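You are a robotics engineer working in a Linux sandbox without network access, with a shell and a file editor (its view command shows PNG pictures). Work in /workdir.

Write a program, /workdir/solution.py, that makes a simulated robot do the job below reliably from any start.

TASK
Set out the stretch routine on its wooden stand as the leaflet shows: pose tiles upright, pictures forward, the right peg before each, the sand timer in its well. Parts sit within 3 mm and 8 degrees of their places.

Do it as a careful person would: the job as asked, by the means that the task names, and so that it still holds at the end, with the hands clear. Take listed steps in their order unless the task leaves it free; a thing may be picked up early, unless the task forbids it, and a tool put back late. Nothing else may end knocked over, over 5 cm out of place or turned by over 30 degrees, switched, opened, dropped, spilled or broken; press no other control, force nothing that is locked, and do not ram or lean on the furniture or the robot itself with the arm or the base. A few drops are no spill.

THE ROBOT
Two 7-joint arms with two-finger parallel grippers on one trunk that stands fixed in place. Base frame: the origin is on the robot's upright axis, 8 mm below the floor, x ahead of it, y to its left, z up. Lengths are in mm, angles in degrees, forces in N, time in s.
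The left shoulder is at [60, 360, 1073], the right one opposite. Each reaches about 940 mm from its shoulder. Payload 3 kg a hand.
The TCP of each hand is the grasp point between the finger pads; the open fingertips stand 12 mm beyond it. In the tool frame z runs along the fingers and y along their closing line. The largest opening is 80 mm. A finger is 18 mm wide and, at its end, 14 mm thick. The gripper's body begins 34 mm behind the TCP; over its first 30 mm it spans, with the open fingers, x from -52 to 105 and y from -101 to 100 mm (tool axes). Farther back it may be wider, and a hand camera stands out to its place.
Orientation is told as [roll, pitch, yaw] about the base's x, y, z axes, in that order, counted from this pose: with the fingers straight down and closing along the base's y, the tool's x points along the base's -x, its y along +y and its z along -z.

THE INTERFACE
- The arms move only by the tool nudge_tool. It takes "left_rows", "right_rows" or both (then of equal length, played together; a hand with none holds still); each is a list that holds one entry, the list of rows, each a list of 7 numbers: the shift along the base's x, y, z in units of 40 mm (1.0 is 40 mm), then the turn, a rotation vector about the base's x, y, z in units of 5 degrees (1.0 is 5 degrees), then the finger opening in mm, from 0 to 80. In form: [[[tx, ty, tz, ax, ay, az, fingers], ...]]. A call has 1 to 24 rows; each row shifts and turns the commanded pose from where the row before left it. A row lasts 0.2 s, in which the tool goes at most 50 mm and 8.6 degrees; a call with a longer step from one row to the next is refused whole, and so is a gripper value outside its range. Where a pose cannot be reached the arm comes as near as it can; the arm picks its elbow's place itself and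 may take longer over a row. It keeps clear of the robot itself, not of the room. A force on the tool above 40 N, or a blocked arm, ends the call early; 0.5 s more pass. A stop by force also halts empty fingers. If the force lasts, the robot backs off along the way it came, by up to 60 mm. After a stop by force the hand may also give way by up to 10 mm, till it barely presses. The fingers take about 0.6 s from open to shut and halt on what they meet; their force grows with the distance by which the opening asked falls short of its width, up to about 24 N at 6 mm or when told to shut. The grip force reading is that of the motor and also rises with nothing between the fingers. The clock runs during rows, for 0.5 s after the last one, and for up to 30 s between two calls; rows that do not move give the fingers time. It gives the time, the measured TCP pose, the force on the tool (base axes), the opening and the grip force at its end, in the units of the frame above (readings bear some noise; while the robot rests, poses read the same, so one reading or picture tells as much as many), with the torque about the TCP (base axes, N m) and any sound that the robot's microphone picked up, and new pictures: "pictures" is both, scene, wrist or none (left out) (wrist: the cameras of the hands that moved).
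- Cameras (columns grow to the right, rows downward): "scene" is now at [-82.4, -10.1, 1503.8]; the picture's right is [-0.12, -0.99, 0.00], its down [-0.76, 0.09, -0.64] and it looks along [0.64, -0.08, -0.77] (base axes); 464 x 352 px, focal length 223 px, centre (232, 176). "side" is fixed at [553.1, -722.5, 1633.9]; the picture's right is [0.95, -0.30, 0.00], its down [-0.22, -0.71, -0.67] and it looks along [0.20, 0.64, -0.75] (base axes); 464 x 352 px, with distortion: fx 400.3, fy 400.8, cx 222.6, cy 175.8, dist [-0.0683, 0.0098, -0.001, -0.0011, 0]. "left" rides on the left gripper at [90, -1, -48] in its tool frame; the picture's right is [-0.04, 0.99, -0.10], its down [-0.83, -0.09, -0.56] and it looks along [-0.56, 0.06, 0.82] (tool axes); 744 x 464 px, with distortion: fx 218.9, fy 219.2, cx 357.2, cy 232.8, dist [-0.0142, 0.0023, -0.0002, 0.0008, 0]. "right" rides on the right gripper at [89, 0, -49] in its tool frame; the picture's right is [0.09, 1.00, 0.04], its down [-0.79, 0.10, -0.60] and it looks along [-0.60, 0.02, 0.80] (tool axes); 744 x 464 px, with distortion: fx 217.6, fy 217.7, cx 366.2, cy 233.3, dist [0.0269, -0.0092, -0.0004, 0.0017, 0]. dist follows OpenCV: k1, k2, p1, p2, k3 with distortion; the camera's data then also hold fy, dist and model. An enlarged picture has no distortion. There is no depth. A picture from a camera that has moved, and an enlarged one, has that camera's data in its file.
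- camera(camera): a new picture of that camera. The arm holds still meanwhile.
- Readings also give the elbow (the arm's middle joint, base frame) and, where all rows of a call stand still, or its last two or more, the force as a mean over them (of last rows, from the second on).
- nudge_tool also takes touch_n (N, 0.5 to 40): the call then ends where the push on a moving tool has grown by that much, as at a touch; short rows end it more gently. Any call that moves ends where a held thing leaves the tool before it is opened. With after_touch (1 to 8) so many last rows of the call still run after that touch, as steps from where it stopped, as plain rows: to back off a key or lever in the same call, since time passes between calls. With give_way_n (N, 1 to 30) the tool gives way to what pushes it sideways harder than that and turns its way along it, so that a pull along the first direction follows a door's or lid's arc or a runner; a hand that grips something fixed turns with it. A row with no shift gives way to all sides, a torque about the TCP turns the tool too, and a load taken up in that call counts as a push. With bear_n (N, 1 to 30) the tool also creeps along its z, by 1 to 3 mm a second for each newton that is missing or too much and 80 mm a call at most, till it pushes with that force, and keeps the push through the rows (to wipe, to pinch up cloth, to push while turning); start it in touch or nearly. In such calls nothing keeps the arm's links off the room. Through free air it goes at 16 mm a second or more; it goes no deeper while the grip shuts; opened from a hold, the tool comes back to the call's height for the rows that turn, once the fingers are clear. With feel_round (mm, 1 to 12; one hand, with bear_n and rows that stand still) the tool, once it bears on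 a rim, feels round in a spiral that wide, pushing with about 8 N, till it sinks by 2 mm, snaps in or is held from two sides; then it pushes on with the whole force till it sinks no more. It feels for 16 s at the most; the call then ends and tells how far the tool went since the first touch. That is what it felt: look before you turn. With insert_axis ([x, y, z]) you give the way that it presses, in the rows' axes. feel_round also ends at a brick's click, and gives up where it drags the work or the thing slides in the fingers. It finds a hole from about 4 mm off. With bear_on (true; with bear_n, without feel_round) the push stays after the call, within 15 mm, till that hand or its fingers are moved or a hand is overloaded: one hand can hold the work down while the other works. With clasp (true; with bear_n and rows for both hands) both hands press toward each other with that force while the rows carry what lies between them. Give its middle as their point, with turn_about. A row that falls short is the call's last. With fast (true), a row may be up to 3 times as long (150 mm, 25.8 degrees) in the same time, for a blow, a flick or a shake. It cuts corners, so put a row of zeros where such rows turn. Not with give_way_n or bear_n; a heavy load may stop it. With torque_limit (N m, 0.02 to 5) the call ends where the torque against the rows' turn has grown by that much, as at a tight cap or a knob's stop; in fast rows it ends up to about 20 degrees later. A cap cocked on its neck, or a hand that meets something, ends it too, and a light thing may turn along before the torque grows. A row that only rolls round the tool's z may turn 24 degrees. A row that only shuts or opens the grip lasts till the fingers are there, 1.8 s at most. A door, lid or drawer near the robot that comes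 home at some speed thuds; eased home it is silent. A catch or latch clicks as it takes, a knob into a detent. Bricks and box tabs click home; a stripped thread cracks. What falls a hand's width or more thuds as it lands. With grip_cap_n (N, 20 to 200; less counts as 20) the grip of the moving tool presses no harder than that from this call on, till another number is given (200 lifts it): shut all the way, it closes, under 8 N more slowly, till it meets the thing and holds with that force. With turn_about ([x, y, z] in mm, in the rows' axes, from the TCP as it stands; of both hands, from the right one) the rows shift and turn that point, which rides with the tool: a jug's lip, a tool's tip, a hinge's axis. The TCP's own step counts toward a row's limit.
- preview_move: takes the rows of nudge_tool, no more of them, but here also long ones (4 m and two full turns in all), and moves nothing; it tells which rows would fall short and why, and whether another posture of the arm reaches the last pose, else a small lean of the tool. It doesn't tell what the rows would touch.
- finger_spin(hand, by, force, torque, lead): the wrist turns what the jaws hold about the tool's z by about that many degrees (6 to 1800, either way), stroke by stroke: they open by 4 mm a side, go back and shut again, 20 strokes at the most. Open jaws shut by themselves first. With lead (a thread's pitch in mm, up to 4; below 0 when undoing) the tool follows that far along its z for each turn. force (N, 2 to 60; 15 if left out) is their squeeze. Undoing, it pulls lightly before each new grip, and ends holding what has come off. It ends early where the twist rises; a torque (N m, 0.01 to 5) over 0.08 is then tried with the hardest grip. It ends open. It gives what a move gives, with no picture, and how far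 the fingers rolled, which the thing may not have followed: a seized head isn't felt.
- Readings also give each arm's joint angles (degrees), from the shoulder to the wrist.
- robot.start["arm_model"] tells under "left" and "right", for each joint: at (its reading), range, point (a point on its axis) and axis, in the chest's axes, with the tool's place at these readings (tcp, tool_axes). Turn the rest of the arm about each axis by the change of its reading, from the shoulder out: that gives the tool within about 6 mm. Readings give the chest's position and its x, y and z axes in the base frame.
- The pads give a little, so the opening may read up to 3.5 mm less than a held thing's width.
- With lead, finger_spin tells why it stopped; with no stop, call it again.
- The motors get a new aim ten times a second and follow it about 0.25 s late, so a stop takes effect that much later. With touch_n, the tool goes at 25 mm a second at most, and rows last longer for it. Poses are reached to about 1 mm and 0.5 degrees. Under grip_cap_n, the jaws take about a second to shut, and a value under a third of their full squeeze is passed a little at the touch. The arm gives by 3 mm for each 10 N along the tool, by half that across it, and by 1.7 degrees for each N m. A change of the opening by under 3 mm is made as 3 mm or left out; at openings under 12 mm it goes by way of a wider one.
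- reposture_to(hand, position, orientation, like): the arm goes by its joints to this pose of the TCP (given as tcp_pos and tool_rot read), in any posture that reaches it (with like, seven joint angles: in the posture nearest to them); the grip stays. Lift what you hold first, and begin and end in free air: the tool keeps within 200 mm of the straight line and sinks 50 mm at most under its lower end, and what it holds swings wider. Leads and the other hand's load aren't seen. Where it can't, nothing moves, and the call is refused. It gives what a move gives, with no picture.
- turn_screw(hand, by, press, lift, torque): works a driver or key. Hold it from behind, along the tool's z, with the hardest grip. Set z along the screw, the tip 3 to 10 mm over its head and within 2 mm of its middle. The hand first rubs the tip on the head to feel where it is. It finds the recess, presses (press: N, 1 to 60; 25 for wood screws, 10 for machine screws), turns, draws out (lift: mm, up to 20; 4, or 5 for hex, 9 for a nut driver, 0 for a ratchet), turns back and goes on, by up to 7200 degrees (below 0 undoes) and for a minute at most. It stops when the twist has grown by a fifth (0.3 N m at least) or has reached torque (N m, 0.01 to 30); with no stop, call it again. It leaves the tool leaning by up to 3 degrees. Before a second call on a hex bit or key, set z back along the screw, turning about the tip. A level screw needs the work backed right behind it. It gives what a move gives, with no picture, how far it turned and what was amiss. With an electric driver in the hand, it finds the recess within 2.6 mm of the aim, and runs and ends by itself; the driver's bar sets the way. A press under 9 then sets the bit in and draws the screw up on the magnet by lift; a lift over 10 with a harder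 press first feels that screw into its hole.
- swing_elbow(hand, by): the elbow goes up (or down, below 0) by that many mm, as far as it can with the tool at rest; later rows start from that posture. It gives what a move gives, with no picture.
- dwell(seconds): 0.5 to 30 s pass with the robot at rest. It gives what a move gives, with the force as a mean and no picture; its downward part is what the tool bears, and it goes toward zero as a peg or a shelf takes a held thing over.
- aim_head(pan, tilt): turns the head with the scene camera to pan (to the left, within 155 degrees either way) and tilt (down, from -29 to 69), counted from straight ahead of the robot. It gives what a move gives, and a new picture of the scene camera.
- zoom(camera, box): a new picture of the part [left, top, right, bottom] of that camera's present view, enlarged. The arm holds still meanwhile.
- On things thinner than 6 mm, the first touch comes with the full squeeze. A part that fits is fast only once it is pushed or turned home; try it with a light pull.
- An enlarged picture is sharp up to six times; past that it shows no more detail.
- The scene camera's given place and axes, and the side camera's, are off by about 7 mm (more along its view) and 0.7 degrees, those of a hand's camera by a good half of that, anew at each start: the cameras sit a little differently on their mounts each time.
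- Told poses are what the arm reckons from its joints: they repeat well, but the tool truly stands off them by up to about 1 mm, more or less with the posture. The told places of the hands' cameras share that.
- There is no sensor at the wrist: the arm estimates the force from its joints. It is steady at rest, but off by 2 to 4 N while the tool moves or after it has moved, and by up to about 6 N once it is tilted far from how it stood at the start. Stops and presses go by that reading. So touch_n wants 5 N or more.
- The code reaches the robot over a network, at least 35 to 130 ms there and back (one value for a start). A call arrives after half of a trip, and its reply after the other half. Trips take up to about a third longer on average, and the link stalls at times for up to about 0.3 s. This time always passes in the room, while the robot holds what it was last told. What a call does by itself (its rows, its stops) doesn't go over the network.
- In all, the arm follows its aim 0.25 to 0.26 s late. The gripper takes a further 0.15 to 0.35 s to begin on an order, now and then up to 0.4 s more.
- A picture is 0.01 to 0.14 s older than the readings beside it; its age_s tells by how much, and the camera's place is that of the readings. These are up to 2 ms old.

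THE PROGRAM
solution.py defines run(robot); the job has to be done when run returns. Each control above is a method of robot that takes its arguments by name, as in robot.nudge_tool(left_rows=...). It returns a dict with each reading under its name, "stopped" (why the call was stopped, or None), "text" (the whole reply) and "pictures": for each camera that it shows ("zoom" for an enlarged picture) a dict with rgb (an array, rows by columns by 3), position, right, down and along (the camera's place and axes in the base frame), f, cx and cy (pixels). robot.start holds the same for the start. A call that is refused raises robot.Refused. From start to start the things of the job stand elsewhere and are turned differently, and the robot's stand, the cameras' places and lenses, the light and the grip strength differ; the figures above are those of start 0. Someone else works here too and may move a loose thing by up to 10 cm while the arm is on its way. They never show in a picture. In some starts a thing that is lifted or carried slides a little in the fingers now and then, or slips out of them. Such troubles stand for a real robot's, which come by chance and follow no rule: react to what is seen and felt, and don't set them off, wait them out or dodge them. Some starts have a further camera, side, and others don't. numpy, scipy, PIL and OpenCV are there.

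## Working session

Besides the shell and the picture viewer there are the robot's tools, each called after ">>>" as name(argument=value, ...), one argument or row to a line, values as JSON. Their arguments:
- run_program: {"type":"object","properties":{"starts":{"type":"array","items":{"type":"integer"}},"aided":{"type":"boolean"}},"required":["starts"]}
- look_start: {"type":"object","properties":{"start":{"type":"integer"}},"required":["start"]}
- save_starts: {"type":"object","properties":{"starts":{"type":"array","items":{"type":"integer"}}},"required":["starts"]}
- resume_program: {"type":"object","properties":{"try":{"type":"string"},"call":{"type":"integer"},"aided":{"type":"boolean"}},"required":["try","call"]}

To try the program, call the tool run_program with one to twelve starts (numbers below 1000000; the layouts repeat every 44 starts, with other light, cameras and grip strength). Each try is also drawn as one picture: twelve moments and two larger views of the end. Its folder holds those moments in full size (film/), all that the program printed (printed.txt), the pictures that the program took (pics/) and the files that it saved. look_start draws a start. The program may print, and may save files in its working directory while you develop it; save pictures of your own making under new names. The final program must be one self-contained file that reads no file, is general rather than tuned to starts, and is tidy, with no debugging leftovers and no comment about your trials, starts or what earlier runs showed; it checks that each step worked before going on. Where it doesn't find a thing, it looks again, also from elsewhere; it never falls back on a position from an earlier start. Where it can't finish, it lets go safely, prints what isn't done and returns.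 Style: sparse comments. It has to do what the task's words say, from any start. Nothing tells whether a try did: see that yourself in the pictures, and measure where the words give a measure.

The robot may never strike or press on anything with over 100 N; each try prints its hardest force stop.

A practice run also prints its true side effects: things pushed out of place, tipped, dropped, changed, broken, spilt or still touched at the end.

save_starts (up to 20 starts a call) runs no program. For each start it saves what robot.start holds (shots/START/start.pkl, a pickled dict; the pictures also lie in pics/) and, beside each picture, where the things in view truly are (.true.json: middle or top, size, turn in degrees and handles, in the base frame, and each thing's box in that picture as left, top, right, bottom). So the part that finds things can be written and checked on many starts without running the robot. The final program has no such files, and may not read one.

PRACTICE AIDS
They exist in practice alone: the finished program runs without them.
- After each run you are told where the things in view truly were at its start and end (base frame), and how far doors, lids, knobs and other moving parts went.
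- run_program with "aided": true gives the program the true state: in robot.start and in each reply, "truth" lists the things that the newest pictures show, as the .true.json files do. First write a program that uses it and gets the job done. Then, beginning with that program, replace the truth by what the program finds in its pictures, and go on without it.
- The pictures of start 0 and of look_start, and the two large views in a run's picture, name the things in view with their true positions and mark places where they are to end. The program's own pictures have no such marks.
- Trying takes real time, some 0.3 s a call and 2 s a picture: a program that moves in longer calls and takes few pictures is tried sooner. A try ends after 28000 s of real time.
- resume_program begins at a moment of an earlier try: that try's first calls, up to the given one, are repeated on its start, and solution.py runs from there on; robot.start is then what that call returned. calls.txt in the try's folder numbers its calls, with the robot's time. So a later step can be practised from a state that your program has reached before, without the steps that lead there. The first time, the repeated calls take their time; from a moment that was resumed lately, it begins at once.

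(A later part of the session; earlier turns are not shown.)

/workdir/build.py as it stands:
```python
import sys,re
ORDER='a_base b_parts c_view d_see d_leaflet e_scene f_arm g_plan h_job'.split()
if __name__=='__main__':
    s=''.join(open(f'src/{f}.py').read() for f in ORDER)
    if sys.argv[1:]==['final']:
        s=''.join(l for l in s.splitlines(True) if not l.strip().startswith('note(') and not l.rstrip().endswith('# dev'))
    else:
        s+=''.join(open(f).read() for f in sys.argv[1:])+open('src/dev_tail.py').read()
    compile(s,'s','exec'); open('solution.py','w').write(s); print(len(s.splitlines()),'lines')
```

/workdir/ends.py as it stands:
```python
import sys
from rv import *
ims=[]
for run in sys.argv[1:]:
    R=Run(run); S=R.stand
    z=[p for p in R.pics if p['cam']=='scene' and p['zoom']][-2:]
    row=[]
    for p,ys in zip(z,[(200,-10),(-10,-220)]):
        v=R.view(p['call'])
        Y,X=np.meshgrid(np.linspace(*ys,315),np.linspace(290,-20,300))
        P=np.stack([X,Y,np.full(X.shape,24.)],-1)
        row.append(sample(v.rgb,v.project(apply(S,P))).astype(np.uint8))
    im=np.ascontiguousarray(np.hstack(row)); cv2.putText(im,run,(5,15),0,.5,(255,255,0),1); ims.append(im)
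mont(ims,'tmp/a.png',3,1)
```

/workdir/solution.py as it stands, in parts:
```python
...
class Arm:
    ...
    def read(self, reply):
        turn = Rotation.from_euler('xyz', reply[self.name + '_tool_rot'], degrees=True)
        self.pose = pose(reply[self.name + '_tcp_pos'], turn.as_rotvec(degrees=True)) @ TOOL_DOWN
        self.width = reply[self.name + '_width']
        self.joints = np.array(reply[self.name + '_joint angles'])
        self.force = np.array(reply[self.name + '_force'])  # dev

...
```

```bash
cd /workdir && python ends.py 025_start{191,192,193,194,195,196,197,198,199,200,176,177} && cat src/b_parts.py src/d_leaflet.py src/f_arm.py
```

```text
# ---------------------------------------------------------------- parts and hands as solids

# Ranges of hue, saturation and value, in pictures scaled so that the grey mat is (1, 1, 1).
COLOURS = {
    'pink': ((-36, -9), (0.42, 1), (0.7, 4)), 'orange': ((16, 32), (0.6, 1), (0.7, 4)),
    'yellow': ((37, 53), (0.66, 1), (0.7, 4)), 'green': ((92, 142), (0.33, 1), (0.4, 4)),
    'teal': ((155, 195), (0.35, 1), (0.4, 4)), 'blue': ((205, 238), (0.35, 1), (0.4, 4)),
    'purple': ((254, 308), (0.3, 1), (0.4, 4)), 'grey': ((-180, 180), (0, 0.2), (0.45, 1.15)),
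    'red': ((-10, 14), (0.55, 1), (0.6, 4)), 'white': ((-180, 180), (0, 0.15), (1.25, 4)),
    'black': ((-180, 180), (0, 0.35), (0, 0.62)), 'steel': ((-180, 180), (0, 0.4), (0, 4)),
    'sand': ((-40, 8), (0.22, 0.7), (0.5, 4)), 'wood': ((20, 55), (0.17, 0.45), (1.05, 4))}
SIDE_SHADE = np.float32((0.24, 0.3, 0.37))
TILE_COLOURS, PEG_COLOURS = list(COLOURS)[:8], list(COLOURS)[8:11]


def lathe(*profile):
    turns = np.radians(np.arange(0, 360, 20))
    return np.array([(r * np.cos(t), r * np.sin(t), z) for r, z in profile for t in turns])


def edge_points(corners, spacing, least):
    """Points on a convex solid's edges, each with its two faces' normals and the solid's middle."""
    hull = ConvexHull(corners)
    normals = hull.equations[:, :3]
    for face, neighbours in enumerate(hull.neighbors):
        for other in neighbours:
            if other > face and normals[face] @ normals[other] < 0.999:
                start, end = corners[np.intersect1d(hull.simplices[face], hull.simplices[other])]
                count = max(least, round(norm(end - start) / spacing))
                for share in (np.arange(count) + 0.5) / count:
                    point = start + share * (end - start)
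                    yield point, normals[face], normals[other], corners.mean(0)


class Kind:
    """A shape, as convex solids from the foot up, with the ways that it can rest on a top."""

    def __init__(self, name, solids, spacing, spins=1, lying=(), steady=()):
        self.name, self.rests, self.steady = name, [pose(), *lying], steady
        self.spins = level(0, 0, 0, np.arange(spins) * 360 / spins)
        self.corners = np.concatenate(solids)
        self.boxes = [box(*zip(solid.min(0), solid.max(0))) for solid in solids]
        self.heart, self.half = self.boxes[-1][0][:3, 3], self.boxes[-1][1]
        edges = [list(edge_points(solid, spacing, 1 if spins > 1 else 4)) for solid in solids]
        self.edges = np.concatenate(edges).astype(np.float32).transpose(1, 0, 2)
        self.lower = np.arange(self.edges.shape[1])[::-1] >= len(edges[-1])


TILE = Kind('tile', [grid((-4, 4), (-26, 26), (0, 72))], spacing=5,
            lying=[pose((-36, 0, 4), (0, 90, 0)), pose((36, 0, 4), (0, -90, 0)),
                   pose((0, 36, 26), (90, 0, 0)), pose((0, -36, 26), (-90, 0, 0)),
                   pose((0, 0, 72), (180, 0, 0))], steady=range(6))
PEG = Kind('peg', [lathe((3, 0), (4, 1), (4, 14)), lathe((7, 14), (7, 32), (5, 34))],
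           spacing=2.5, spins=24,
           lying=[pose((-24, 0, 7), (0, 90, 0)), pose((0, 0, 34), (180, 0, 0))], steady=[1])
TIMER = Kind('sand timer', [lathe((13, 0), (13, 20)), lathe((13, 60), (13, 78), (11, 80))],
             spacing=4, spins=24, lying=[pose((-40, 0, 13), (0, 90, 0))], steady=[0, 1])
SAND = grid((-2, 2), (-2, 2), (24, 27, 30))
STAND = Kind('stand', [grid((-10, 54), (-185, 185), (0, 24)),
                       grid((54, 118), (-185, 185), (0, 52))], spacing=20)
RACK = Kind('rack', [grid((-110, 110), (-35, 35), (0, 12))], spacing=8)
STRIP = Kind('strip', [grid((-13, 13), (-164.5, 164.5), (0, 17.5))], spacing=6)
MAT = Kind('mat', [grid((-240, 400), (-700, 700), (-60, -8)),
                   grid((-135, 135), (-300, 300), (-40, 0))], spacing=100)
OPEN_GROUND = (-55, -120, 0), (-45, 120, 20)
# Beside and behind the mat stand other things, which the hands keep away from.
OTHER_THINGS = [box((-10, 400), (315, 700), (0, 73)), box((20, 400), (-700, -310), (0, 62)),
                box((255, 500), (-700, 700), (0, 400))]


@dataclass(eq=False)
class Part:
    kind: Kind
    colour: str
    pose: np.ndarray = None
    figure: np.ndarray = None
    certainty: float = 0
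    tint: float = 0

    def __str__(self):
        return f'{self.colour} {self.kind.name}'

    @property
    def boxes(self):
        return [] if self.pose is None else placed(self.kind.boxes, self.pose)


def finger_boxes(opening):
    boxes = []
    for turn in (0, 180):
        pad = level(0, 0, 0, turn) @ pose((0, opening / 2, 0))
        boxes += [box((-9, 9), (0, 14), (-7, 12), pad),
                  box((-10, 10), (-7, 7), (-38, 0), pad @ pose((0, 8, 0), (24, 0, 0)))]
    return boxes


PALM_BOXES = [box((-21, 21), (-104, 104), (-56, -34)), box((-31, 31), (-104, 104), (-100, -56)),
              box((-53, -21), (-22, 22), (-76, -36)), box((-55, 55), (-55, 55), (-230, -100))]
CAMERA_BOXES = [box((76, 116), (-17, 17), (-78, -36)), box((21, 76), (-12, 12), (-90, -52))]


def hand_boxes(opening):
    return finger_boxes(opening) + PALM_BOXES + CAMERA_BOXES


def gaps(frames, boxes, obstacles, within):
    """For boxes riding on each of the frames, the gaps to obstacles that are less than within.

    Gives the index of each gap's frame, and the gap by the separating axis test.
    """
    fixed = np.float32([middle for middle, _ in obstacles]).reshape(-1, 4, 4)
    fixed_half = np.float32([half for _, half in obstacles]).reshape(-1, 3)
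    fixed_extent = np.einsum('oij,oj->oi', abs(fixed[:, :3, :3]), fixed_half)
    indices, widths = [], []
    for middle, half in boxes:
        moving, half = (frames @ middle).astype(np.float32), half.astype(np.float32)
        apart = fixed[:, :3, 3] - moving[:, None, :3, 3]
        extent = abs(moving[:, :3, :3]) @ half + within
        index, other = np.nonzero((abs(apart) < extent[:, None] + fixed_extent).all(-1))
        a, b = (frame[:, :3, :3].transpose(0, 2, 1) for frame in (moving[index], fixed[other]))
        crossed = np.cross(a[:, :, None], b[:, None]).reshape(-1, 9, 3)
        axes = np.concatenate([a, b, unit(crossed + np.float32(1e-5))], 1)
        spans = np.concatenate([a * half[:, None], b * fixed_half[other, :, None]], 1)
        width = (abs(axes @ apart[index, other, :, None])[..., 0]
                 - abs(axes @ spans.transpose(0, 2, 1)).sum(-1)).max(-1)
        indices.append(index[width < within])
        widths.append(width[width < within])
    return np.concatenate(indices), np.concatenate(widths)


def touching(boxes, obstacles, within):
    return bool(boxes) and len(gaps(pose()[None], boxes, obstacles, within)[0]) > 0


# ---------------------------------------------------------------- the leaflet

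# Places on the leaflet are counted in columns and rows of its pictures.
CELLS = grid(range(2), range(4))[:, None, ::-1]
SQUARE = grid(np.linspace(-0.4, 0.4, 21), np.linspace(-0.285, 0.285, 21))
BARE_PAPER = grid((0.25, 0.35, 0.45), (0.38, 0.48))
PEG_ICON = grid(np.linspace(-0.05, 0.05, 5), np.linspace(0.38, 0.46, 5))
TILE_FACE = grid([-4], np.arange(-23, 24, 2), np.arange(18, 69, 2))
CELL_FACE = (TILE_FACE[:, 1:] - (0, 44)) / (-64, -96.5)


def colour_patches(view, middle):
    """The middles of the patches that have a tile's colour and the size of a leaflet's picture."""
    samples = cv2.GaussianBlur(view.rgb, (0, 0), 1) / view.camera.grey / (1 - SIDE_SHADE / 3)
    fits = np.array([likeness(samples, colour) for colour in TILE_COLOURS])
    scale = view.mm_per_pixel(middle)
    for index, fit in enumerate(fits):
        mask = closed(((fits.argmax(0) == index) & (fit > 0.4)).astype(np.uint8), 14 / scale)
        mask = 1 - closed(1 - mask, 9 / scale)
        for contour in cv2.findContours(mask, cv2.RETR_LIST, cv2.CHAIN_APPROX_SIMPLE)[0]:
            centre, sides, _ = cv2.minAreaRect(contour)
            if (35 < min(sides) * scale and max(sides) * scale < 110
                    and cv2.contourArea(contour) > 0.5 * np.prod(sides)):
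                yield centre


def whiteness(samples):
    """How much whiter each sample of a face is than that face's own colour, from 0 to 1."""
    ground = np.percentile(samples, 35, axis=0)
    return ((samples.min(-1) - ground.min()) / (0.5 * ground.max() + 0.05)).clip(0, 1)


def rough_warps(view, middle):
    """The few maps from the leaflet to the picture that put the most cells on colour patches."""
    centres = np.float32(sorted(colour_patches(view, middle)))
    warps = []
    for four, columns in itertools.product(itertools.combinations(centres, 4),
                                           itertools.combinations(range(4), 2)):
        corners = [corner for pair in (four[:2], four[2:])
                   for corner in sorted(pair, key=lambda centre: centre[1])]
        cells = np.float32(grid(columns, (0, 1)))
        warps.append(cv2.getPerspectiveTransform(cells, np.array(corners)))

    def misses(warp):
        pixels = norm(cv2.perspectiveTransform(CELLS, warp) - centres).min(0)
        return np.sum((pixels * view.mm_per_pixel(middle)).clip(0, 20))
    return sorted(warps, key=misses)[:15]


def centred(view, warp):
    """Corrects the map till the cells' squares cover as little bare paper as possible."""
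    for reach in (0.3, 0.2, 0.06, 0.02):
        paper = view.colours(cv2.perspectiveTransform(CELLS + BARE_PAPER, warp))
        ink = norm(view.rgb / view.camera.grey - np.median(paper, axis=(0, 1))).clip(0, 0.3)
        middles = CELLS + reach * grid(np.linspace(-1, 1, 15), np.linspace(-0.7, 0.7, 15))
        cover = sample(ink, cv2.perspectiveTransform(middles.reshape(-1, 1, 2) + SQUARE, warp))
        best = middles[range(8), cover.mean(1).reshape(8, -1).argmax(1)]
        warp = warp @ cv2.findHomography(CELLS, best)[0]
    return warp


def read_leaflet(view, middle):
    """The tile's colour, its figure and the peg's colour for each of the places, or None."""
    best, routine = 0.25, None
    for rough in rough_warps(view, middle):
        warp = centred(view, rough)
        faces, icons = (view.colours(cv2.perspectiveTransform(CELLS + spots, warp))
                        / (1 - SIDE_SHADE / 3) for spots in (CELL_FACE, PEG_ICON))
        tile_fits = np.array([likeness(faces, colour).mean(1) for colour in TILE_COLOURS]).T
        peg_fits = np.array([likeness(icons, colour).mean(1) for colour in PEG_COLOURS]).T
        places, tiles = linear_sum_assignment(-np.log(tile_fits + 1e-6))
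        score = gmean(tile_fits[places, tiles] * peg_fits.max(1) + 1e-6)
        note('leaflet', score, tile_fits, peg_fits, np.percentile(faces, 35, axis=1), icons.mean(1))
        if score > best:
            best, routine = score, [(TILE_COLOURS[tile], whiteness(face), PEG_COLOURS[peg])
                                    for tile, face, peg in zip(tiles, faces, peg_fits.argmax(1))]
    return routine


def figure_vote(part, frame, view, blockers):
    """How much a view speaks for the tile's figure being where this pose has it, or against."""
    points = apply(frame, TILE_FACE)
    seen = view.sees(points, blockers)
    frontal = unit(frame[:3, 3] - view.pose[:3, 3]) @ frame[:3, 0]
    if frontal < 0.15 or seen.mean() < 0.2:
        return 0
    white = whiteness(view.colours(view.project(points[seen])))
    (expected, shared), (_, found) = np.cov(part.figure[seen], white)
    unexplained = found - shared ** 2 / (expected + 1e-3)
    return frontal * seen.mean() * (shared - 0.3 * expected) / (unexplained + 0.02)


def sand_vote(part, frame, view, blockers):
    """The same for the timer's sand."""
    points = apply(frame, SAND)
    seen = view.sees(points, blockers + placed(part.kind.boxes, frame))
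    return np.sum(likeness(view.colours(view.project(points[seen])), 'sand') - 0.3) / len(points)


def right_way_round(part, views, blockers):
    """Of the poses that give the same outline, the one that the figure or the sand agrees with."""
    middle, vote = pose(part.kind.corners.mean(0)), figure_vote if part.kind is TILE else sand_vote
    turns = pose(turn=[(0, 0, 0), (180, 0, 0), (0, 0, 180), (0, 180, 0)])
    poses = part.pose @ middle @ turns @ inverse(middle)
    votes = [sum(vote(part, frame, view, blockers) for view in views) for frame in poses]
    note('round', str(part), np.array(votes))
    return poses[np.argmax(0.03 * poses[:, 2, 2] + (0.12, 0, 0, 0) + votes)]


# ---------------------------------------------------------------- the arms

TOOL_DOWN = np.diag([-1.0, 1.0, -1.0, 1.0])
UPPER_ARM, FOREARM, WRIST_OFFSET, TOOL_LENGTH = 326.5, 392.5, 88, 207
REST_JOINTS = [-10, -34, -11, 146, -7, 67, -106]


def swing_of(tools):
    """The rotation vector that leans the fingers from straight down to where they point."""
    along = tools[..., :3, 2]
    return unit(np.cross(-UP, along)) * angle(-UP, along)[..., None]


def across(vectors, axes):
    return unit(vectors - axes * np.sum(vectors * axes, -1, keepdims=True))


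class Arm:
    def __init__(self, robot, name):
        self.robot, self.name, self.camera = robot, name, Camera(robot, name)
        self.side = 1 if name == 'left' else -1
        self.shoulder = np.add(robot.start['chest position'],
                               robot.start['arm_model'][name]['point'][0])
        self.rest = level(400, 500 * self.side, 1100, -90 * self.side) @ TOOL_DOWN
        self.read(robot.start)
        self.aim, self.opening = self.pose, 80.0
        self.part = self.held = self.apparent = self.taken = None

    def read(self, reply):
        turn = Rotation.from_euler('xyz', reply[self.name + '_tool_rot'], degrees=True)
        self.pose = pose(reply[self.name + '_tcp_pos'], turn.as_rotvec(degrees=True)) @ TOOL_DOWN
        self.width = reply[self.name + '_width']
        self.joints = np.array(reply[self.name + '_joint angles'])
        self.force = np.array(reply[self.name + '_force'])  # dev

    def twist_of(self, tools):
        """The turn about the fingers, counted the way that this wrist can wind."""
        yaw = yaw_of(pose(turn=-swing_of(tools)) @ tools @ TOOL_DOWN)
        return self.side * ((self.side * yaw + 255) % 360 - 255)

    def to_wrist(self, tools):
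        along = tools[..., :3, 2]
        flange = tools[..., :3, 3] - TOOL_LENGTH * along - self.shoulder
        return flange - WRIST_OFFSET * across(flange, along)

    def spare_reach(self, tools):
        return UPPER_ARM + FOREARM - norm(self.to_wrist(tools))

    def within_reach(self, tool, spare):
        while self.spare_reach(tool) < spare:
            tool = shifted(tool, across(self.shoulder - tool[:3, 3], UP))
        return tool

    def strain(self, tools):
        """How awkward each of the poses is with the elbow up; infinite where it is out of reach."""
        spare = np.minimum(self.spare_reach(tools), self.spare_reach(shifted(tools, 50 * UP)))
        span, way = norm(self.to_wrist(tools))[:, None], unit(self.to_wrist(tools))
        cosine = (FOREARM ** 2 + span ** 2 - UPPER_ARM ** 2) / (2 * FOREARM * span)
        dip = np.arccos(cosine.clip(-1, 1))
        forearm = way * np.cos(dip) - across(UP, way) * np.sin(dip)
        local = np.einsum('ni,nij->nj', forearm, tools[:, :3, :3])
        roll = angle(across(tools[:, :3, 2], forearm), across(-UP, forearm))
        bend = angle(local, UP)
        wound = (self.side * np.degrees(np.arctan2(local[:, 1], -local[:, 0])) + 135) % 360 - 180
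        possible = ((spare > 4) & (abs(wound) < 150) & (tools[:, 2, 2] < -0.1)
                    & (abs(self.side * self.twist_of(tools) + 75) < 165))
        strain = ((1 - spare / 25).clip(0) ** 2 + (1 - bend / 20).clip(0)
                  + (roll / 100 - 1).clip(0) * 2 + (abs(wound) / 135 - 1).clip(0) * 5
                  + (tools[:, 2, 2] + 0.4).clip(0) * 12 + 0.05 * (1 - tools[:, 0, 0]))
        return np.where(possible, strain, np.inf)

    def between(self, start, end, step=40):
        """Poses a row apart that lead from start to end, slower at both ends."""
        first, last = (np.r_[tool[:3, 3], swing_of(tool), self.twist_of(tool)]
                       for tool in (start, end))
        change = last - first
        rows = max(norm(change[:3]) / step, (norm(change[3:6]) + abs(change[6])) / 8, 1)
        shares = np.cumsum([0.4] + [1] * int(np.ceil(rows - 0.8)) + [0.4])
        values = first + change * (shares / shares[-1])[:, None]
        return list(pose(values[:, :3], values[:, 3:6]) @ level(0, 0, 0, values[:, 6]) @ TOOL_DOWN)

    def path(self, stops, step=40):
        tools = []
        for start, end in zip((self.aim, *stops), stops):
            if abs(end - start).max() > 1e-3:
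                tools += self.between(start, end, step) + [end]
        return tools or [self.aim]

    def rows(self, tools):
        rows = [[*((b[:3, 3] - a[:3, 3]) / 40).tolist(), *(turn_of(b @ inverse(a)) / 5).tolist(),
                 float(self.opening)] for a, b in zip([self.aim] + tools, tools)]
        return {self.name + '_rows': [rows]}

    def reaches(self, *stops):
        tools = []
        for start, end in zip((self.aim, *stops), stops):
            way = self.between(start, end)
            tools += way[::-int(np.ceil(len(way) / (24 // len(stops))))][::-1]
        return 'fall short' not in self.robot.preview_move(**self.rows(tools))['text']

    def play(self, tools, **options):
        """Goes through the poses, one a row; tells why it stopped early, or None."""
        for first in range(0, len(tools), 24):
            batch = tools[first:first + 24]
            reply = self.robot.nudge_tool(**self.rows(batch), **options)
            self.read(reply)
            self.aim = batch[-1]
            astray = self.miss() > 8 and 'touch_n' not in options
            stopped = reply['stopped'] or ('out of reach' if astray else None)
            if stopped:
                self.aim = self.pose
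                break
        if self.part and self.width < self.opening + 3:
            lost, self.part = self.part, None
            raise Trouble(f'the {lost} has slipped out of the fingers')
        return stopped

    def miss(self):
        off = inverse(self.aim) @ self.pose
        return max(norm(off[:3, 3]), 1.5 * norm(turn_of(off)))

    def go(self, *stops, step=40):
        """Goes through free air by way of the stops."""
        for _ in range(2):
            if stopped := self.play(self.path(stops, step)):
                raise Trouble(f'the {self.name} arm did not get there: {stopped}')
            if self.miss() < 1:
                # Each arrival scatters a little, so the reckoned aim follows the readings slowly.
                off = inverse(self.aim) @ self.pose
                self.aim = self.aim @ pose(0.3 * off[:3, 3], 0.3 * turn_of(off))
                return
            self.aim, stops = self.pose, stops[-1:]

    def feel(self, target, force):
        """Goes slowly to the target or till it pushes with the force; tells how far is left."""
        way = unit(target[:3, 3] - self.aim[:3, 3])
        self.play(self.path([target], step=4), touch_n=force)
        return (target[:3, 3] - self.pose[:3, 3]) @ way

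    def wiggle(self):
        """Presses the held part down lightly while shifting and turning it to and fro."""
        foot = pose((self.pose @ self.held)[:3, 3])
        x, y, yaw = np.sin(np.outer((2, 1, 3), np.linspace(0, 2 * np.pi, 22)))
        self.play(list(foot @ level(1.5 * x, 1.5 * y, -3, 3 * yaw) @ inverse(foot) @ self.pose))

    def set_fingers(self, opening):
        """Opens or shuts the fingers, and stops pressing down."""
        self.opening = float(np.clip(opening, 0, 80))
        self.play([shifted(self.aim, max(self.pose[2, 3] - self.aim[2, 3], 0) * UP)] * 2)

    def rests(self):
        return norm(self.aim[:3, 3] - self.rest[:3, 3]) < 5

    def unwind(self):
        """From free air, brings the joints back to their usual posture at rest."""
        if not self.rests() or abs(self.joints - REST_JOINTS).max() > 12:
            with suppress(self.robot.Refused):
                self.read(self.robot.reposture_to(
                    hand=self.name, position=self.rest[:3, 3].tolist(),
                    orientation=[0, 0, -90 * self.side], like=REST_JOINTS))
                self.aim = self.pose

    def look(self):
        view = self.camera.look()
        view.hand = placed(finger_boxes(self.width + 4) + PALM_BOXES[:2], self.pose)
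        return view
```

View /workdir/tmp/a.png

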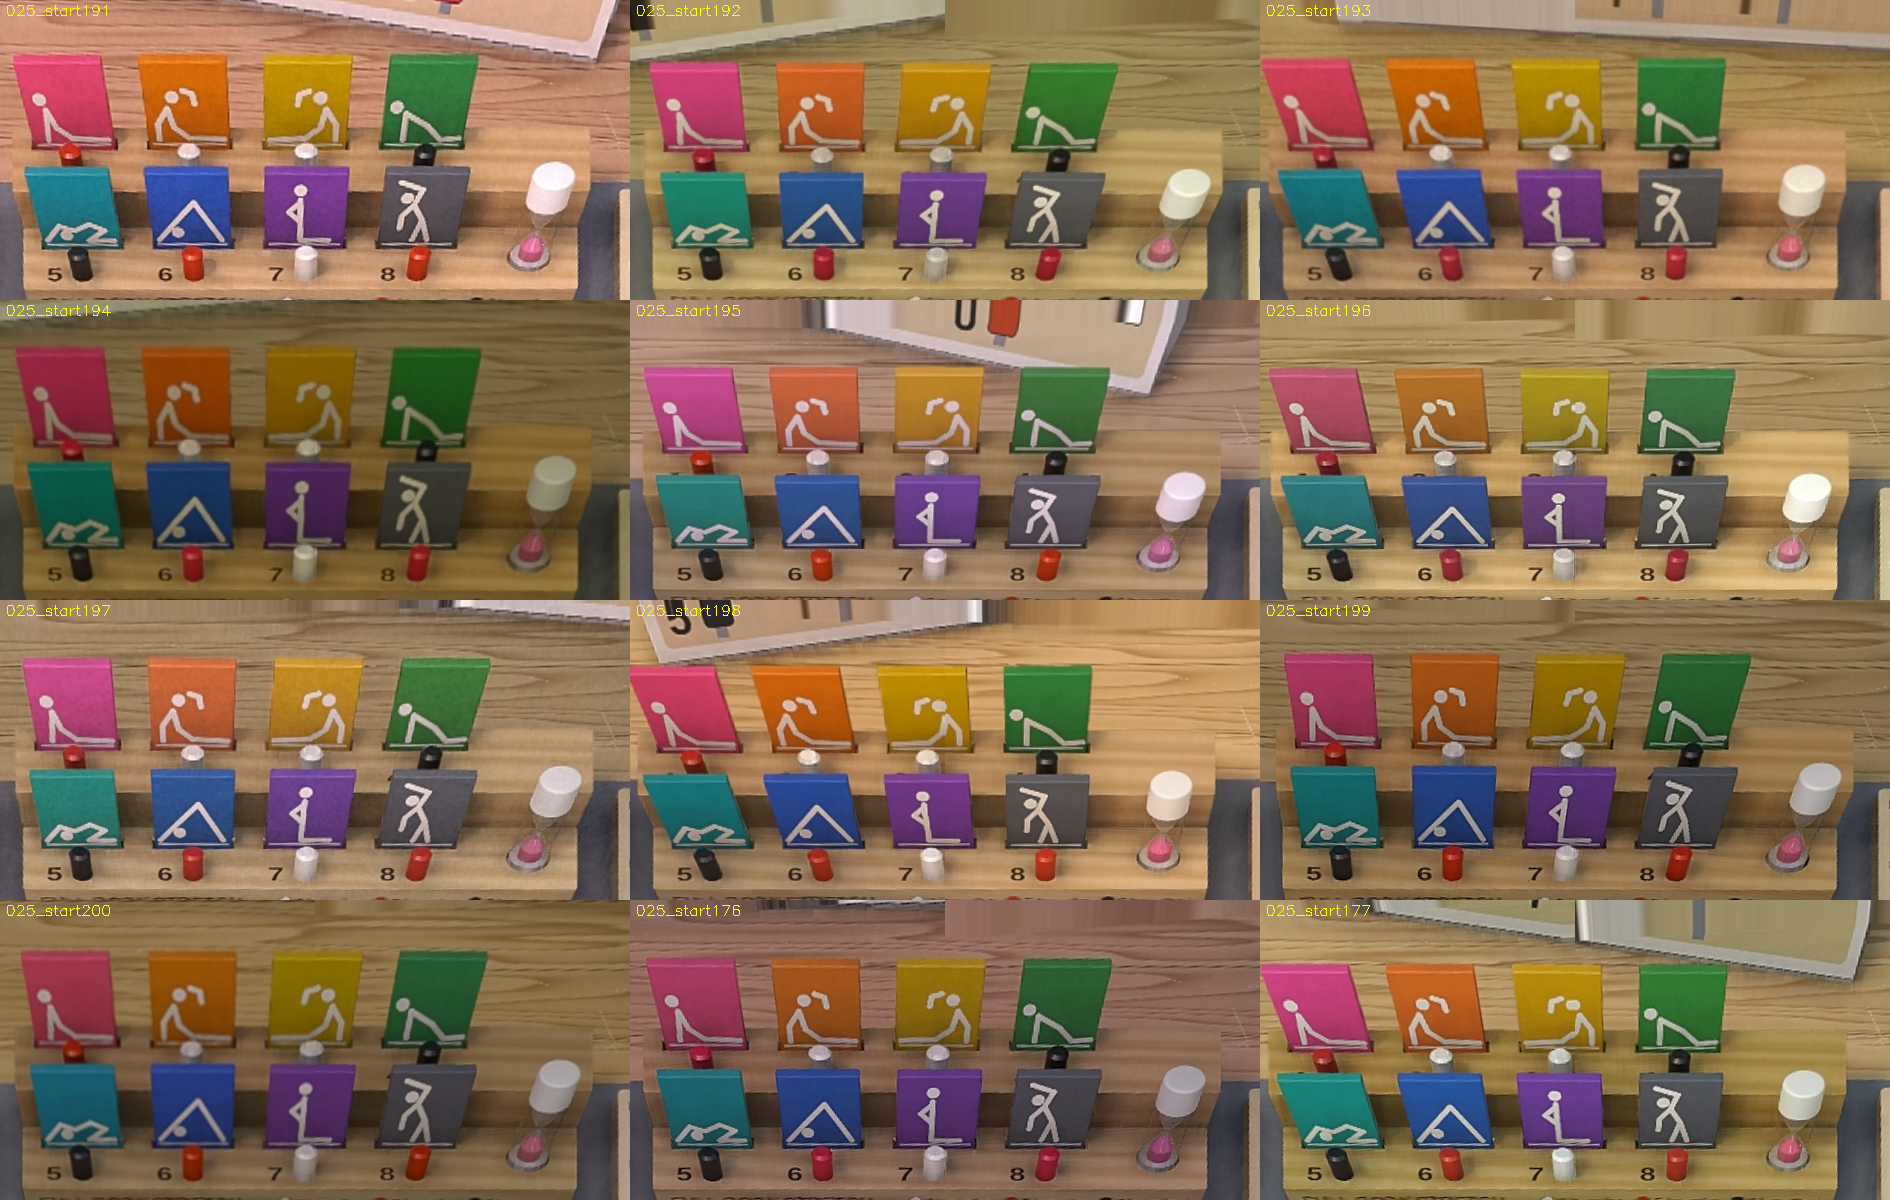

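```bash
cd /workdir && cp -r src tmp/src_bak8 && python build.py final && awk 'length>100{print FILENAME": "FNR": "length}' solution.py; grep -nE "note|# dev|pickle|open\(|truth|start [0-9]|TODO|debug|print\(" solution.py; cat > tmp/lint.py <<'EOF'
import ast,collections,re,builtins
s=open('solution.py').read(); t=ast.parse(s)
words=collections.Counter(re.findall(r'[A-Za-z_]\w*',s))
for n in ast.walk(t):
    if isinstance(n,(ast.FunctionDef,ast.ClassDef)) and words[n.name]<2 and n.name!='run' and not n.name.startswith('__'): print('unused def',n.name)
    if isinstance(n,ast.FunctionDef):
        st={x.id for x in ast.walk(n) if isinstance(x,ast.Name) and isinstance(x.ctx,ast.Store)}|{a.arg for a in n.args.args}
        ld={x.id for x in ast.walk(n) if isinstance(x,ast.Name) and isinstance(x.ctx,ast.Load)}
        if u:=st-ld-{'_','self'}: print('unused var',n.name,u)
        if n.end_lineno-n.lineno>36: print('long',n.name,n.end_lineno-n.lineno)
ld={x.id for x in ast.walk(t) if isinstance(x,ast.Name) and isinstance(x.ctx,ast.Load)}
st={x.id for x in ast.walk(t) if isinstance(x,ast.Name) and isinstance(x.ctx,ast.Store)}
imp={a.asname or a.name for n in ast.walk(t) if isinstance(n,(ast.Import,ast.ImportFrom)) for a in n.names}
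defs={n.name for n in ast.walk(t) if isinstance(n,(ast.FunctionDef,ast.ClassDef,ast.ExceptHandler))}|{a.arg for a in ast.walk(t) if isinstance(a,ast.arg)}
print('never read',(st|imp)-ld,'undefined',ld-st-imp-defs-set(dir(builtins)))
at_s={x.attr for x in ast.walk(t) if isinstance(x,ast.Attribute) and isinstance(x.ctx,ast.Store)}
at_l={x.attr for x in ast.walk(t) if isinstance(x,ast.Attribute) and isinstance(x.ctx,ast.Load)}
print('attrs never read',at_s-at_l)
EOF
python tmp/lint.py; sed -n '/^# -* planning/,/^# -* the job/p' solution.py | head -300; grep -n "^# ---" solution.py
```

```text
1924 lines
1907:                print(trouble)
1919:            print(trouble)
1921:        print('not done: nothing has been set out')
1924:            print(f'not done: the {colour} {goal.kind.name} is not in its place')
unused var plan {'goals'}
never read {'drag', '_', 'depth'} undefined set()
attrs never read set()
27:# ---------------------------------------------------------------- geometry
95:# ---------------------------------------------------------------- the kit's dimensions
105:# ---------------------------------------------------------------- parts and hands as solids
239:# ---------------------------------------------------------------- pictures
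456:# ---------------------------------------------------------------- seeing the parts
636:# ---------------------------------------------------------------- the leaflet
743:# ---------------------------------------------------------------- what is where
898:# ---------------------------------------------------------------- the arms
1065:# ---------------------------------------------------------------- choosing grips and stopovers
1348:# ---------------------------------------------------------------- the job
```

```bash
cd /workdir && sed -n 1065,1347p solution.py
```

```text
# ---------------------------------------------------------------- choosing grips and stopovers

FINGER_PLAY, SQUEEZE, ASKEW = 6, 8, 8


@dataclass
class Grips:
    """Ways to hold a part: the tool's pose on it, the width and a cost for each."""
    poses: np.ndarray
    widths: np.ndarray
    costs: np.ndarray

    def __getitem__(self, index):
        return Grips(self.poses[index], self.widths[index], self.costs[index])


def leaning(lean):
    """From a frame midway between the pads, with y along their closing line, to the tool."""
    return pose(turn=np.multiply.outer(lean, (0, -1, 0))) @ level(0, 0, 3, 180) @ TOOL_DOWN


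def usual_grips(*families):
    """Where a part is thinner than the fingers are wide, shallow grips take it off a top."""
    grips = []
    for frame, width, radius, leans, cost in families:
        for lean in sorted({*leans, *np.negative(leans)}):
            corner = 9 * (abs(np.cos(np.radians(lean))) + abs(np.sin(np.radians(lean))))
            ease = cost + min(((lean - 28) / 55) ** 2, 0.7)
            depths = [(0, ease)] if abs(lean) <= 90 else []
            if abs(lean) >= 40 and radius < 20:
                depths.append((-np.sign(lean) * max(corner + 1.2 - radius, 0), ease + 1.2))
            grips += [(frame @ pose((back, 0, 0)) @ leaning(lean), width, price)
                      for back, price in depths]
    return Grips(*map(np.array, zip(*grips)))


def random_grips(kind, count=15000):
    """Grips all over a part, for one that lies where the usual ones do not fit."""
    grips = []
    for height, turn, width, spread in PINCHES[kind]:
        shares = RANDOM.uniform(-1, 1, (count, 3)) * (1, 0, 1)
        spins, leans = RANDOM.uniform(0, 360, (2, count))
        poses = pose(height * UP, turn) @ pose(shares * spread) @ leaning(leans)
        costs = 2.5 + np.sum(shares ** 4, 1)
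        for boxes, room in ((PALM_BOXES, 4), (finger_boxes(width + 4), 1.9)):
            costs[gaps(poses, boxes, kind.boxes, room)[0]] = np.inf
        poses = level(0, 0, 0, spins * (kind is not TILE)) @ poses
        grips.append((poses, np.full(count, width), costs))
    return Grips(*map(np.concatenate, zip(*grips)))


TILE_HOLDS = [(pose((0, 0, 47)), 52, 4, (0, 10, 20, 30, 40, 48, 60), 0),
              (pose((0, 0, 53)), 52, 4, (0, 10, 20, 30, 39, 48, 60), 0.15),
              (pose((0, 0, 58)), 52, 4, (0, 10, 20, 30, 40, 48, 60, 75), 0.3),
              (pose((0, 0, 65)), 52, 4, (0, 10, 20, 30, 39, 48, 60), 0.7),
              (pose((0, 0, 38)), 52, 4, (60, 75, 90, 110, 130), 0.3),
              (pose((0, 0, 52), (0, 0, 90)), 8, 26, (0,), 1.5),
              (pose((0, 0, 60), (0, 0, 90)), 8, 26, (30, 60, 90), 2),
              (pose((0, 0, 36), (90, 0, 0)), 72, 4, (60, 90, 120), 1.5)]
GRIPS = {
    TILE: usual_grips(*[(level(0, 0, 0, yaw) @ frame, *rest)
                        for yaw in (0, 180) for frame, *rest in TILE_HOLDS]),
    PEG: usual_grips((pose((0, 0, 25)), 14, 7, (0, 10, 20, 30, 38), 0),
                     (pose((0, 0, 29)), 14, 7, (0, 10, 20, 30, 38, 45, 55, 65, 75, 90), 0.1),
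                     (pose((0, 0, 24)), 14, 7, (90, 110, 130), 0.2),
                     (pose((0, 0, 17), (90, 0, 0)), 34, 7, (60, 90, 120), 1.5)),
    TIMER: usual_grips((pose((0, 0, 68)), 26, 13, (0, 15, 30, 45, 60, 75, 90, 120), 0))}
PINCHES = {TILE: [(36, (0, 0, 0), 52, (10, 0, 36)), (36, (90, 0, 0), 72, (10, 0, 26)),
                  (36, (0, 0, 90), 8, (28, 0, 38))],
           PEG: [(24, (0, 0, 0), 14, (7, 0, 12)), (17, (90, 0, 0), 34, (7, 0, 7)),
                 (2, (0, 0, 0), 8, (7, 0, 5))],
           TIMER: [(height, (0, 0, 0), 26, (7, 0, 12)) for height in (10, 70)]}


@dataclass
class Move:
    """The next step for a part: a grip with what is left to do from each seat, or a drag."""
    cost: float
    part: Part
    arm: Arm
    tool: np.ndarray
    held: np.ndarray = None
    width: float = 0
    goals: list = None
    onward: dict = None
    drag: np.ndarray = None


def approach(part, tools):
    """The way back from a grip that takes the open fingers clear of the part."""
    way = across(UP, tools[..., :3, 1])
    top = (apply(part.pose, part.kind.corners) @ way.T).max(0)
    return way * (top + 27 - np.sum(tools[..., :3, 3] * way, -1))[..., None]


class Planner:
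    """Finds the cheapest chain of grips and stopovers that brings a part to its goal.

    The toll is what it costs to have another part in the way.
    """

    def __init__(self, scene, arms, mishaps, toll=np.inf):
        self.scene, self.arms, self.mishaps, self.toll = scene, arms, mishaps, toll

    def obstacles(self, part, bulky=False):
        fixed = self.scene.furniture() + self.scene.keep_outs(None if bulky else part)
        return (fixed, np.inf), (self.scene.others(part), self.toll)

    def hand_costs(self, part, tools, widths):
        """What it costs each arm to have its hand at each of the poses, fingers open."""
        costs = np.full((len(self.arms), len(tools)), np.inf)
        down = tools[:, 2, 2] < 0
        if down.any():
            costs[:, down] = [arm.strain(tools[down]) for arm in self.arms]
        for width in np.unique(widths):
            fingers = finger_boxes(min(width + FINGER_PLAY, 80))
            for boxes, least, room in ((fingers, 0.2, 2.5), (PALM_BOXES + CAMERA_BOXES, 2, 9)):
                crowding = np.zeros(len(tools))
                for obstacles, toll in self.obstacles(part, bulky=boxes is not fingers):
                    chosen = np.nonzero((widths == width) & np.isfinite(costs).any(0))[0]
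                    index, gap = gaps(tools[chosen], boxes, obstacles, room)
                    np.maximum.at(crowding, chosen[index], (1 - gap.clip(0) / room) ** 2)
                    np.add.at(costs.T, chosen[index[gap < least]], toll)
                costs += crowding
        for arm, tool, price in self.mishaps:
            alike = ((norm(tools[:, :3, 3] - tool[:3, 3]) < 15)
                     & (abs(tools - tool)[:, :3, :3].max((1, 2)) < 0.22))
            costs[self.arms.index(arm), alike] += price
        return costs

    def opening(self, move):
        """As wide an opening as there is room for round a part that is to be taken."""
        for play in range(16, FINGER_PLAY - 1, -2):
            fingers = placed(finger_boxes(move.width + play), move.tool)
            if not touching(fingers, self.scene.solids(move.part), within=1.5):
                break
        return min(move.width + play, 80)

    def grip_costs(self, part, places, grips):
        """The costs of holding the part, by arm, place, spin and grip, and the tool's poses."""
        tools = np.array(places)[:, None, None] @ part.kind.spins[:, None] @ grips.poses
        widths = np.resize(grips.widths, tools.size // 16)
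        costs = self.hand_costs(part, tools.reshape(-1, 4, 4), widths)
        return costs.reshape((-1,) + tools.shape[:3]), tools

    def best_grip(self, part, later):
        """The cheapest move with a usual grip, given what each arm's grips will cost later."""
        grips = GRIPS[part.kind]
        costs, tools = self.grip_costs(part, [part.pose], grips)
        costs = costs[:, 0] + later[:, None] + grips.costs + 1
        arm, spin, grip = np.unravel_index(costs.argmin(), costs.shape)
        return Move(costs.min(), part, self.arms[arm], tools[0, spin, grip],
                    inverse(grips.poses[grip]), grips.widths[grip])

    def rescue_grip(self, part, onward):
        """The cheapest move with any grip; it may be a little askew, as the pads align the part."""
        grips = random_grips(part.kind)
        askew = RANDOM.uniform(-ASKEW, ASKEW, (len(grips.costs), 3)) * (1, 0, 1)
        tools = part.pose @ grips.poses @ pose(turn=askew)
        costs = self.hand_costs(part, tools, grips.widths) + grips.costs + norm(askew) / 10 + 1
        fit = np.nonzero(np.isfinite(costs).any(0) & (abs(tools[:, 2, 1]) < 0.8))[0]
        for share in (0.3, 0.6, 1):
            before = shifted(tools[fit], share * approach(part, tools[fit]))
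            fit = fit[np.isfinite(self.hand_costs(part, before, grips.widths[fit])).any(0)]
        fit = fit[np.argsort(costs.min(0)[fit])[:60]]
        if not len(fit):
            return None
        later = self.grip_costs(part, [seat.pose for seat in onward], grips[fit])[0].min(2)
        costs = costs[:, fit] + (later + np.array([*onward.values()])[:, None]).min(1)
        arm, best = np.unravel_index(costs.argmin(), costs.shape)
        grip = grips[fit[best]]
        return Move(costs.min(), part, self.arms[arm], tools[fit[best]],
                    inverse(grip.poses), grip.widths)

    def onward(self, part, goals, stopovers):
        """What the rest of the way costs with each arm's grips, and from each useful seat."""
        seats, grips = goals + [seat for seat in stopovers if seat not in goals], GRIPS[part.kind]
        there = self.grip_costs(part, [seat.pose for seat in seats], grips)[0].min(2)
        tolls = np.array([0.1 if seat.depth else 1.2 if seat.rest in (1, 2) else 3
                          for seat in seats])
        rest = np.where(np.arange(len(seats)) < len(goals), tolls - 0.1, np.inf)
        for _ in range(6):
            later = (there + rest[:, None]).min(1)
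            rest = np.minimum(rest, (there + later[:, None] + grips.costs + 1).min((0, 2)) + tolls)
        return later, {seat: cost for seat, cost in zip(seats, rest) if np.isfinite(cost)}

    def plan(self, part, goals):
        """Tries a direct move, then stopovers, then any grip, till a move is good enough."""
        goals = [goal for goal in goals if np.isfinite(self.toll) or self.scene.is_free(goal, part)]
        if not goals:
            return None
        for choice, enough in enumerate((2.3, 5.5, 12)):
            later, onward = self.onward(part, goals, self.scene.stopovers(part, choice))
            move = self.best_grip(part, later)
            if move.cost < enough:
                break
        else:
            if not self.scene.socket_of(part) and (rescue := self.rescue_grip(part, onward)):
                move = min(move, rescue, key=lambda move: move.cost)
        return replace(move, goals=goals, onward=onward) if np.isfinite(move.cost) else None

    def choose(self, pairs):
        """Of the pairs of goal and parts, a move for the first easy one, else for the easiest."""
        moves = []
        for goal, parts in pairs:
            moves += filter(None, (self.plan(part, [goal]) for part in parts))
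            if any(move.cost < (7.5 if move.part.pose[2, 2] > 0.9 else 16) for move in moves):
                break
        return min(moves, key=lambda move: move.cost, default=None)

    def aside(self, part, space):
        """A move that takes a part out of the space."""
        seats = [seat for seat in self.scene.stopovers(part)
                 if not touching(placed(part.kind.boxes, seat.pose), space, within=10)]
        return self.plan(part, [seat for seat in seats if not seat.rest or part.pose[2, 2] < 0.9])

    def put(self, move, held, onward):
        """The best seat for a part as it is held: the cost, the seat and the part's spin on it."""
        seats, spins = list(onward), move.part.kind.spins
        tools = np.array([seat.pose @ spins @ inverse(held) for seat in seats]).reshape(-1, 4, 4)
        costs = self.hand_costs(move.part, tools, np.full(len(tools), move.width))
        costs = costs[self.arms.index(move.arm)].reshape(len(seats), -1)
        costs += np.array(list(onward.values()))[:, None]
        seat, spin = np.unravel_index(costs.argmin(), costs.shape)
        return costs.min(), seats[seat], spins[spin]

    def space(self, move):
        """The boxes that a move needs to have free."""
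        _, seat, spin = self.put(move, move.held, move.onward)
        boxes = hand_boxes(move.width + FINGER_PLAY)
        return (placed(boxes, move.tool) + placed(boxes, seat.pose @ spin @ inverse(move.held))
                + placed(move.part.kind.boxes, seat.pose))


class DragPlanner(Planner):
    """Finds where the shut fingers can press on a fallen part to draw it out of a tight place."""

    def drags(self, part):
        """The shifts that there is room for, and how bad a place each leaves the part in."""
        shifts = np.array([level(0, 0, 0, yaw)[:3, 0] * length
                           for yaw in range(0, 360, 20) for length in (25, 50, 90)])
        ends = pose(shifts) @ part.pose
        hearts = apply(inverse(self.scene.mat.pose) @ ends, [part.kind.heart])[:, 0]
        costs = norm(hearts - hearts.clip(*OPEN_GROUND)) / 50
        grips = GRIPS[part.kind]
        costs += (self.grip_costs(part, ends, grips)[0] + grips.costs).min((0, 2, 3)).clip(0, 6)
        costs[(hearts[:, 0] < -130) & (shifts[:, 0] < 0)] = np.inf
        # A part that leans on something rides up over it.
        rise = 3 + np.ptp(apply(part.pose, part.kind.corners)[:, 2]) - 2 * part.kind.half[0]
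        for obstacles, toll in self.obstacles(part):
            for share in (0.33, 0.66, 1):
                poses = pose(share * shifts + min(rise, 25) * UP) @ part.pose
                costs[gaps(poses, part.kind.boxes, obstacles, within=-1)[0]] += toll
        return shifts, costs

    def plan(self, part, goals, count=6000):
        if self.scene.socket_of(part):
            return None
        shifts, costs = self.drags(part)
        chosen = RANDOM.choice(np.argsort(costs)[:10], count)
        middle, half = part.boxes[-1]
        top = np.sign(middle[2, :3]) * (abs(middle[2, :3]) == abs(middle[2, :3]).max())
        shares = RANDOM.uniform(-0.7, 0.7, (count, 3)) * (half > 13)
        spots = apply(middle, half * np.where(top, top, shares))
        swings = RANDOM.uniform(-40, 40, (count, 3)) * (1, 1, 0)
        tools = pose(turn=swings) @ level(0, 0, 0, RANDOM.uniform(0, 360, count)) @ TOOL_DOWN
        tips = apply(tools, grid((-8, 8), (-12, 12), [12]))
        lowest = (tips @ middle[:3, :3] @ top).argmin(1)
        tools = shifted(tools, spots - tips[np.arange(count), lowest])
        # The part follows best where the fingers lead it, near the line through its middle.
        lever = np.cross(spots - middle[:3, 3], unit(shifts[chosen]))[:, 2]
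        costs = costs[chosen] + abs(lever) / 15 + norm(swings) / 60
        costs = costs + np.max([self.hand_costs(part, shifted(tools, by), np.zeros(count)) for by in
                                (25 * UP, 0, shifts[chosen] / 2, shifts[chosen])], axis=0)
        arm, best = np.unravel_index(costs.argmin(), costs.shape)
        move = Move(costs.min(), part, self.arms[arm], tools[best], drag=shifts[chosen[best]])
        return move if np.isfinite(move.cost) else None

    def space(self, move):
        boxes = placed(hand_boxes(FINGER_PLAY), move.tool) + move.part.boxes
        return [solid for share in (0, 0.5, 1) for solid in placed(boxes, pose(share * move.drag))]
```

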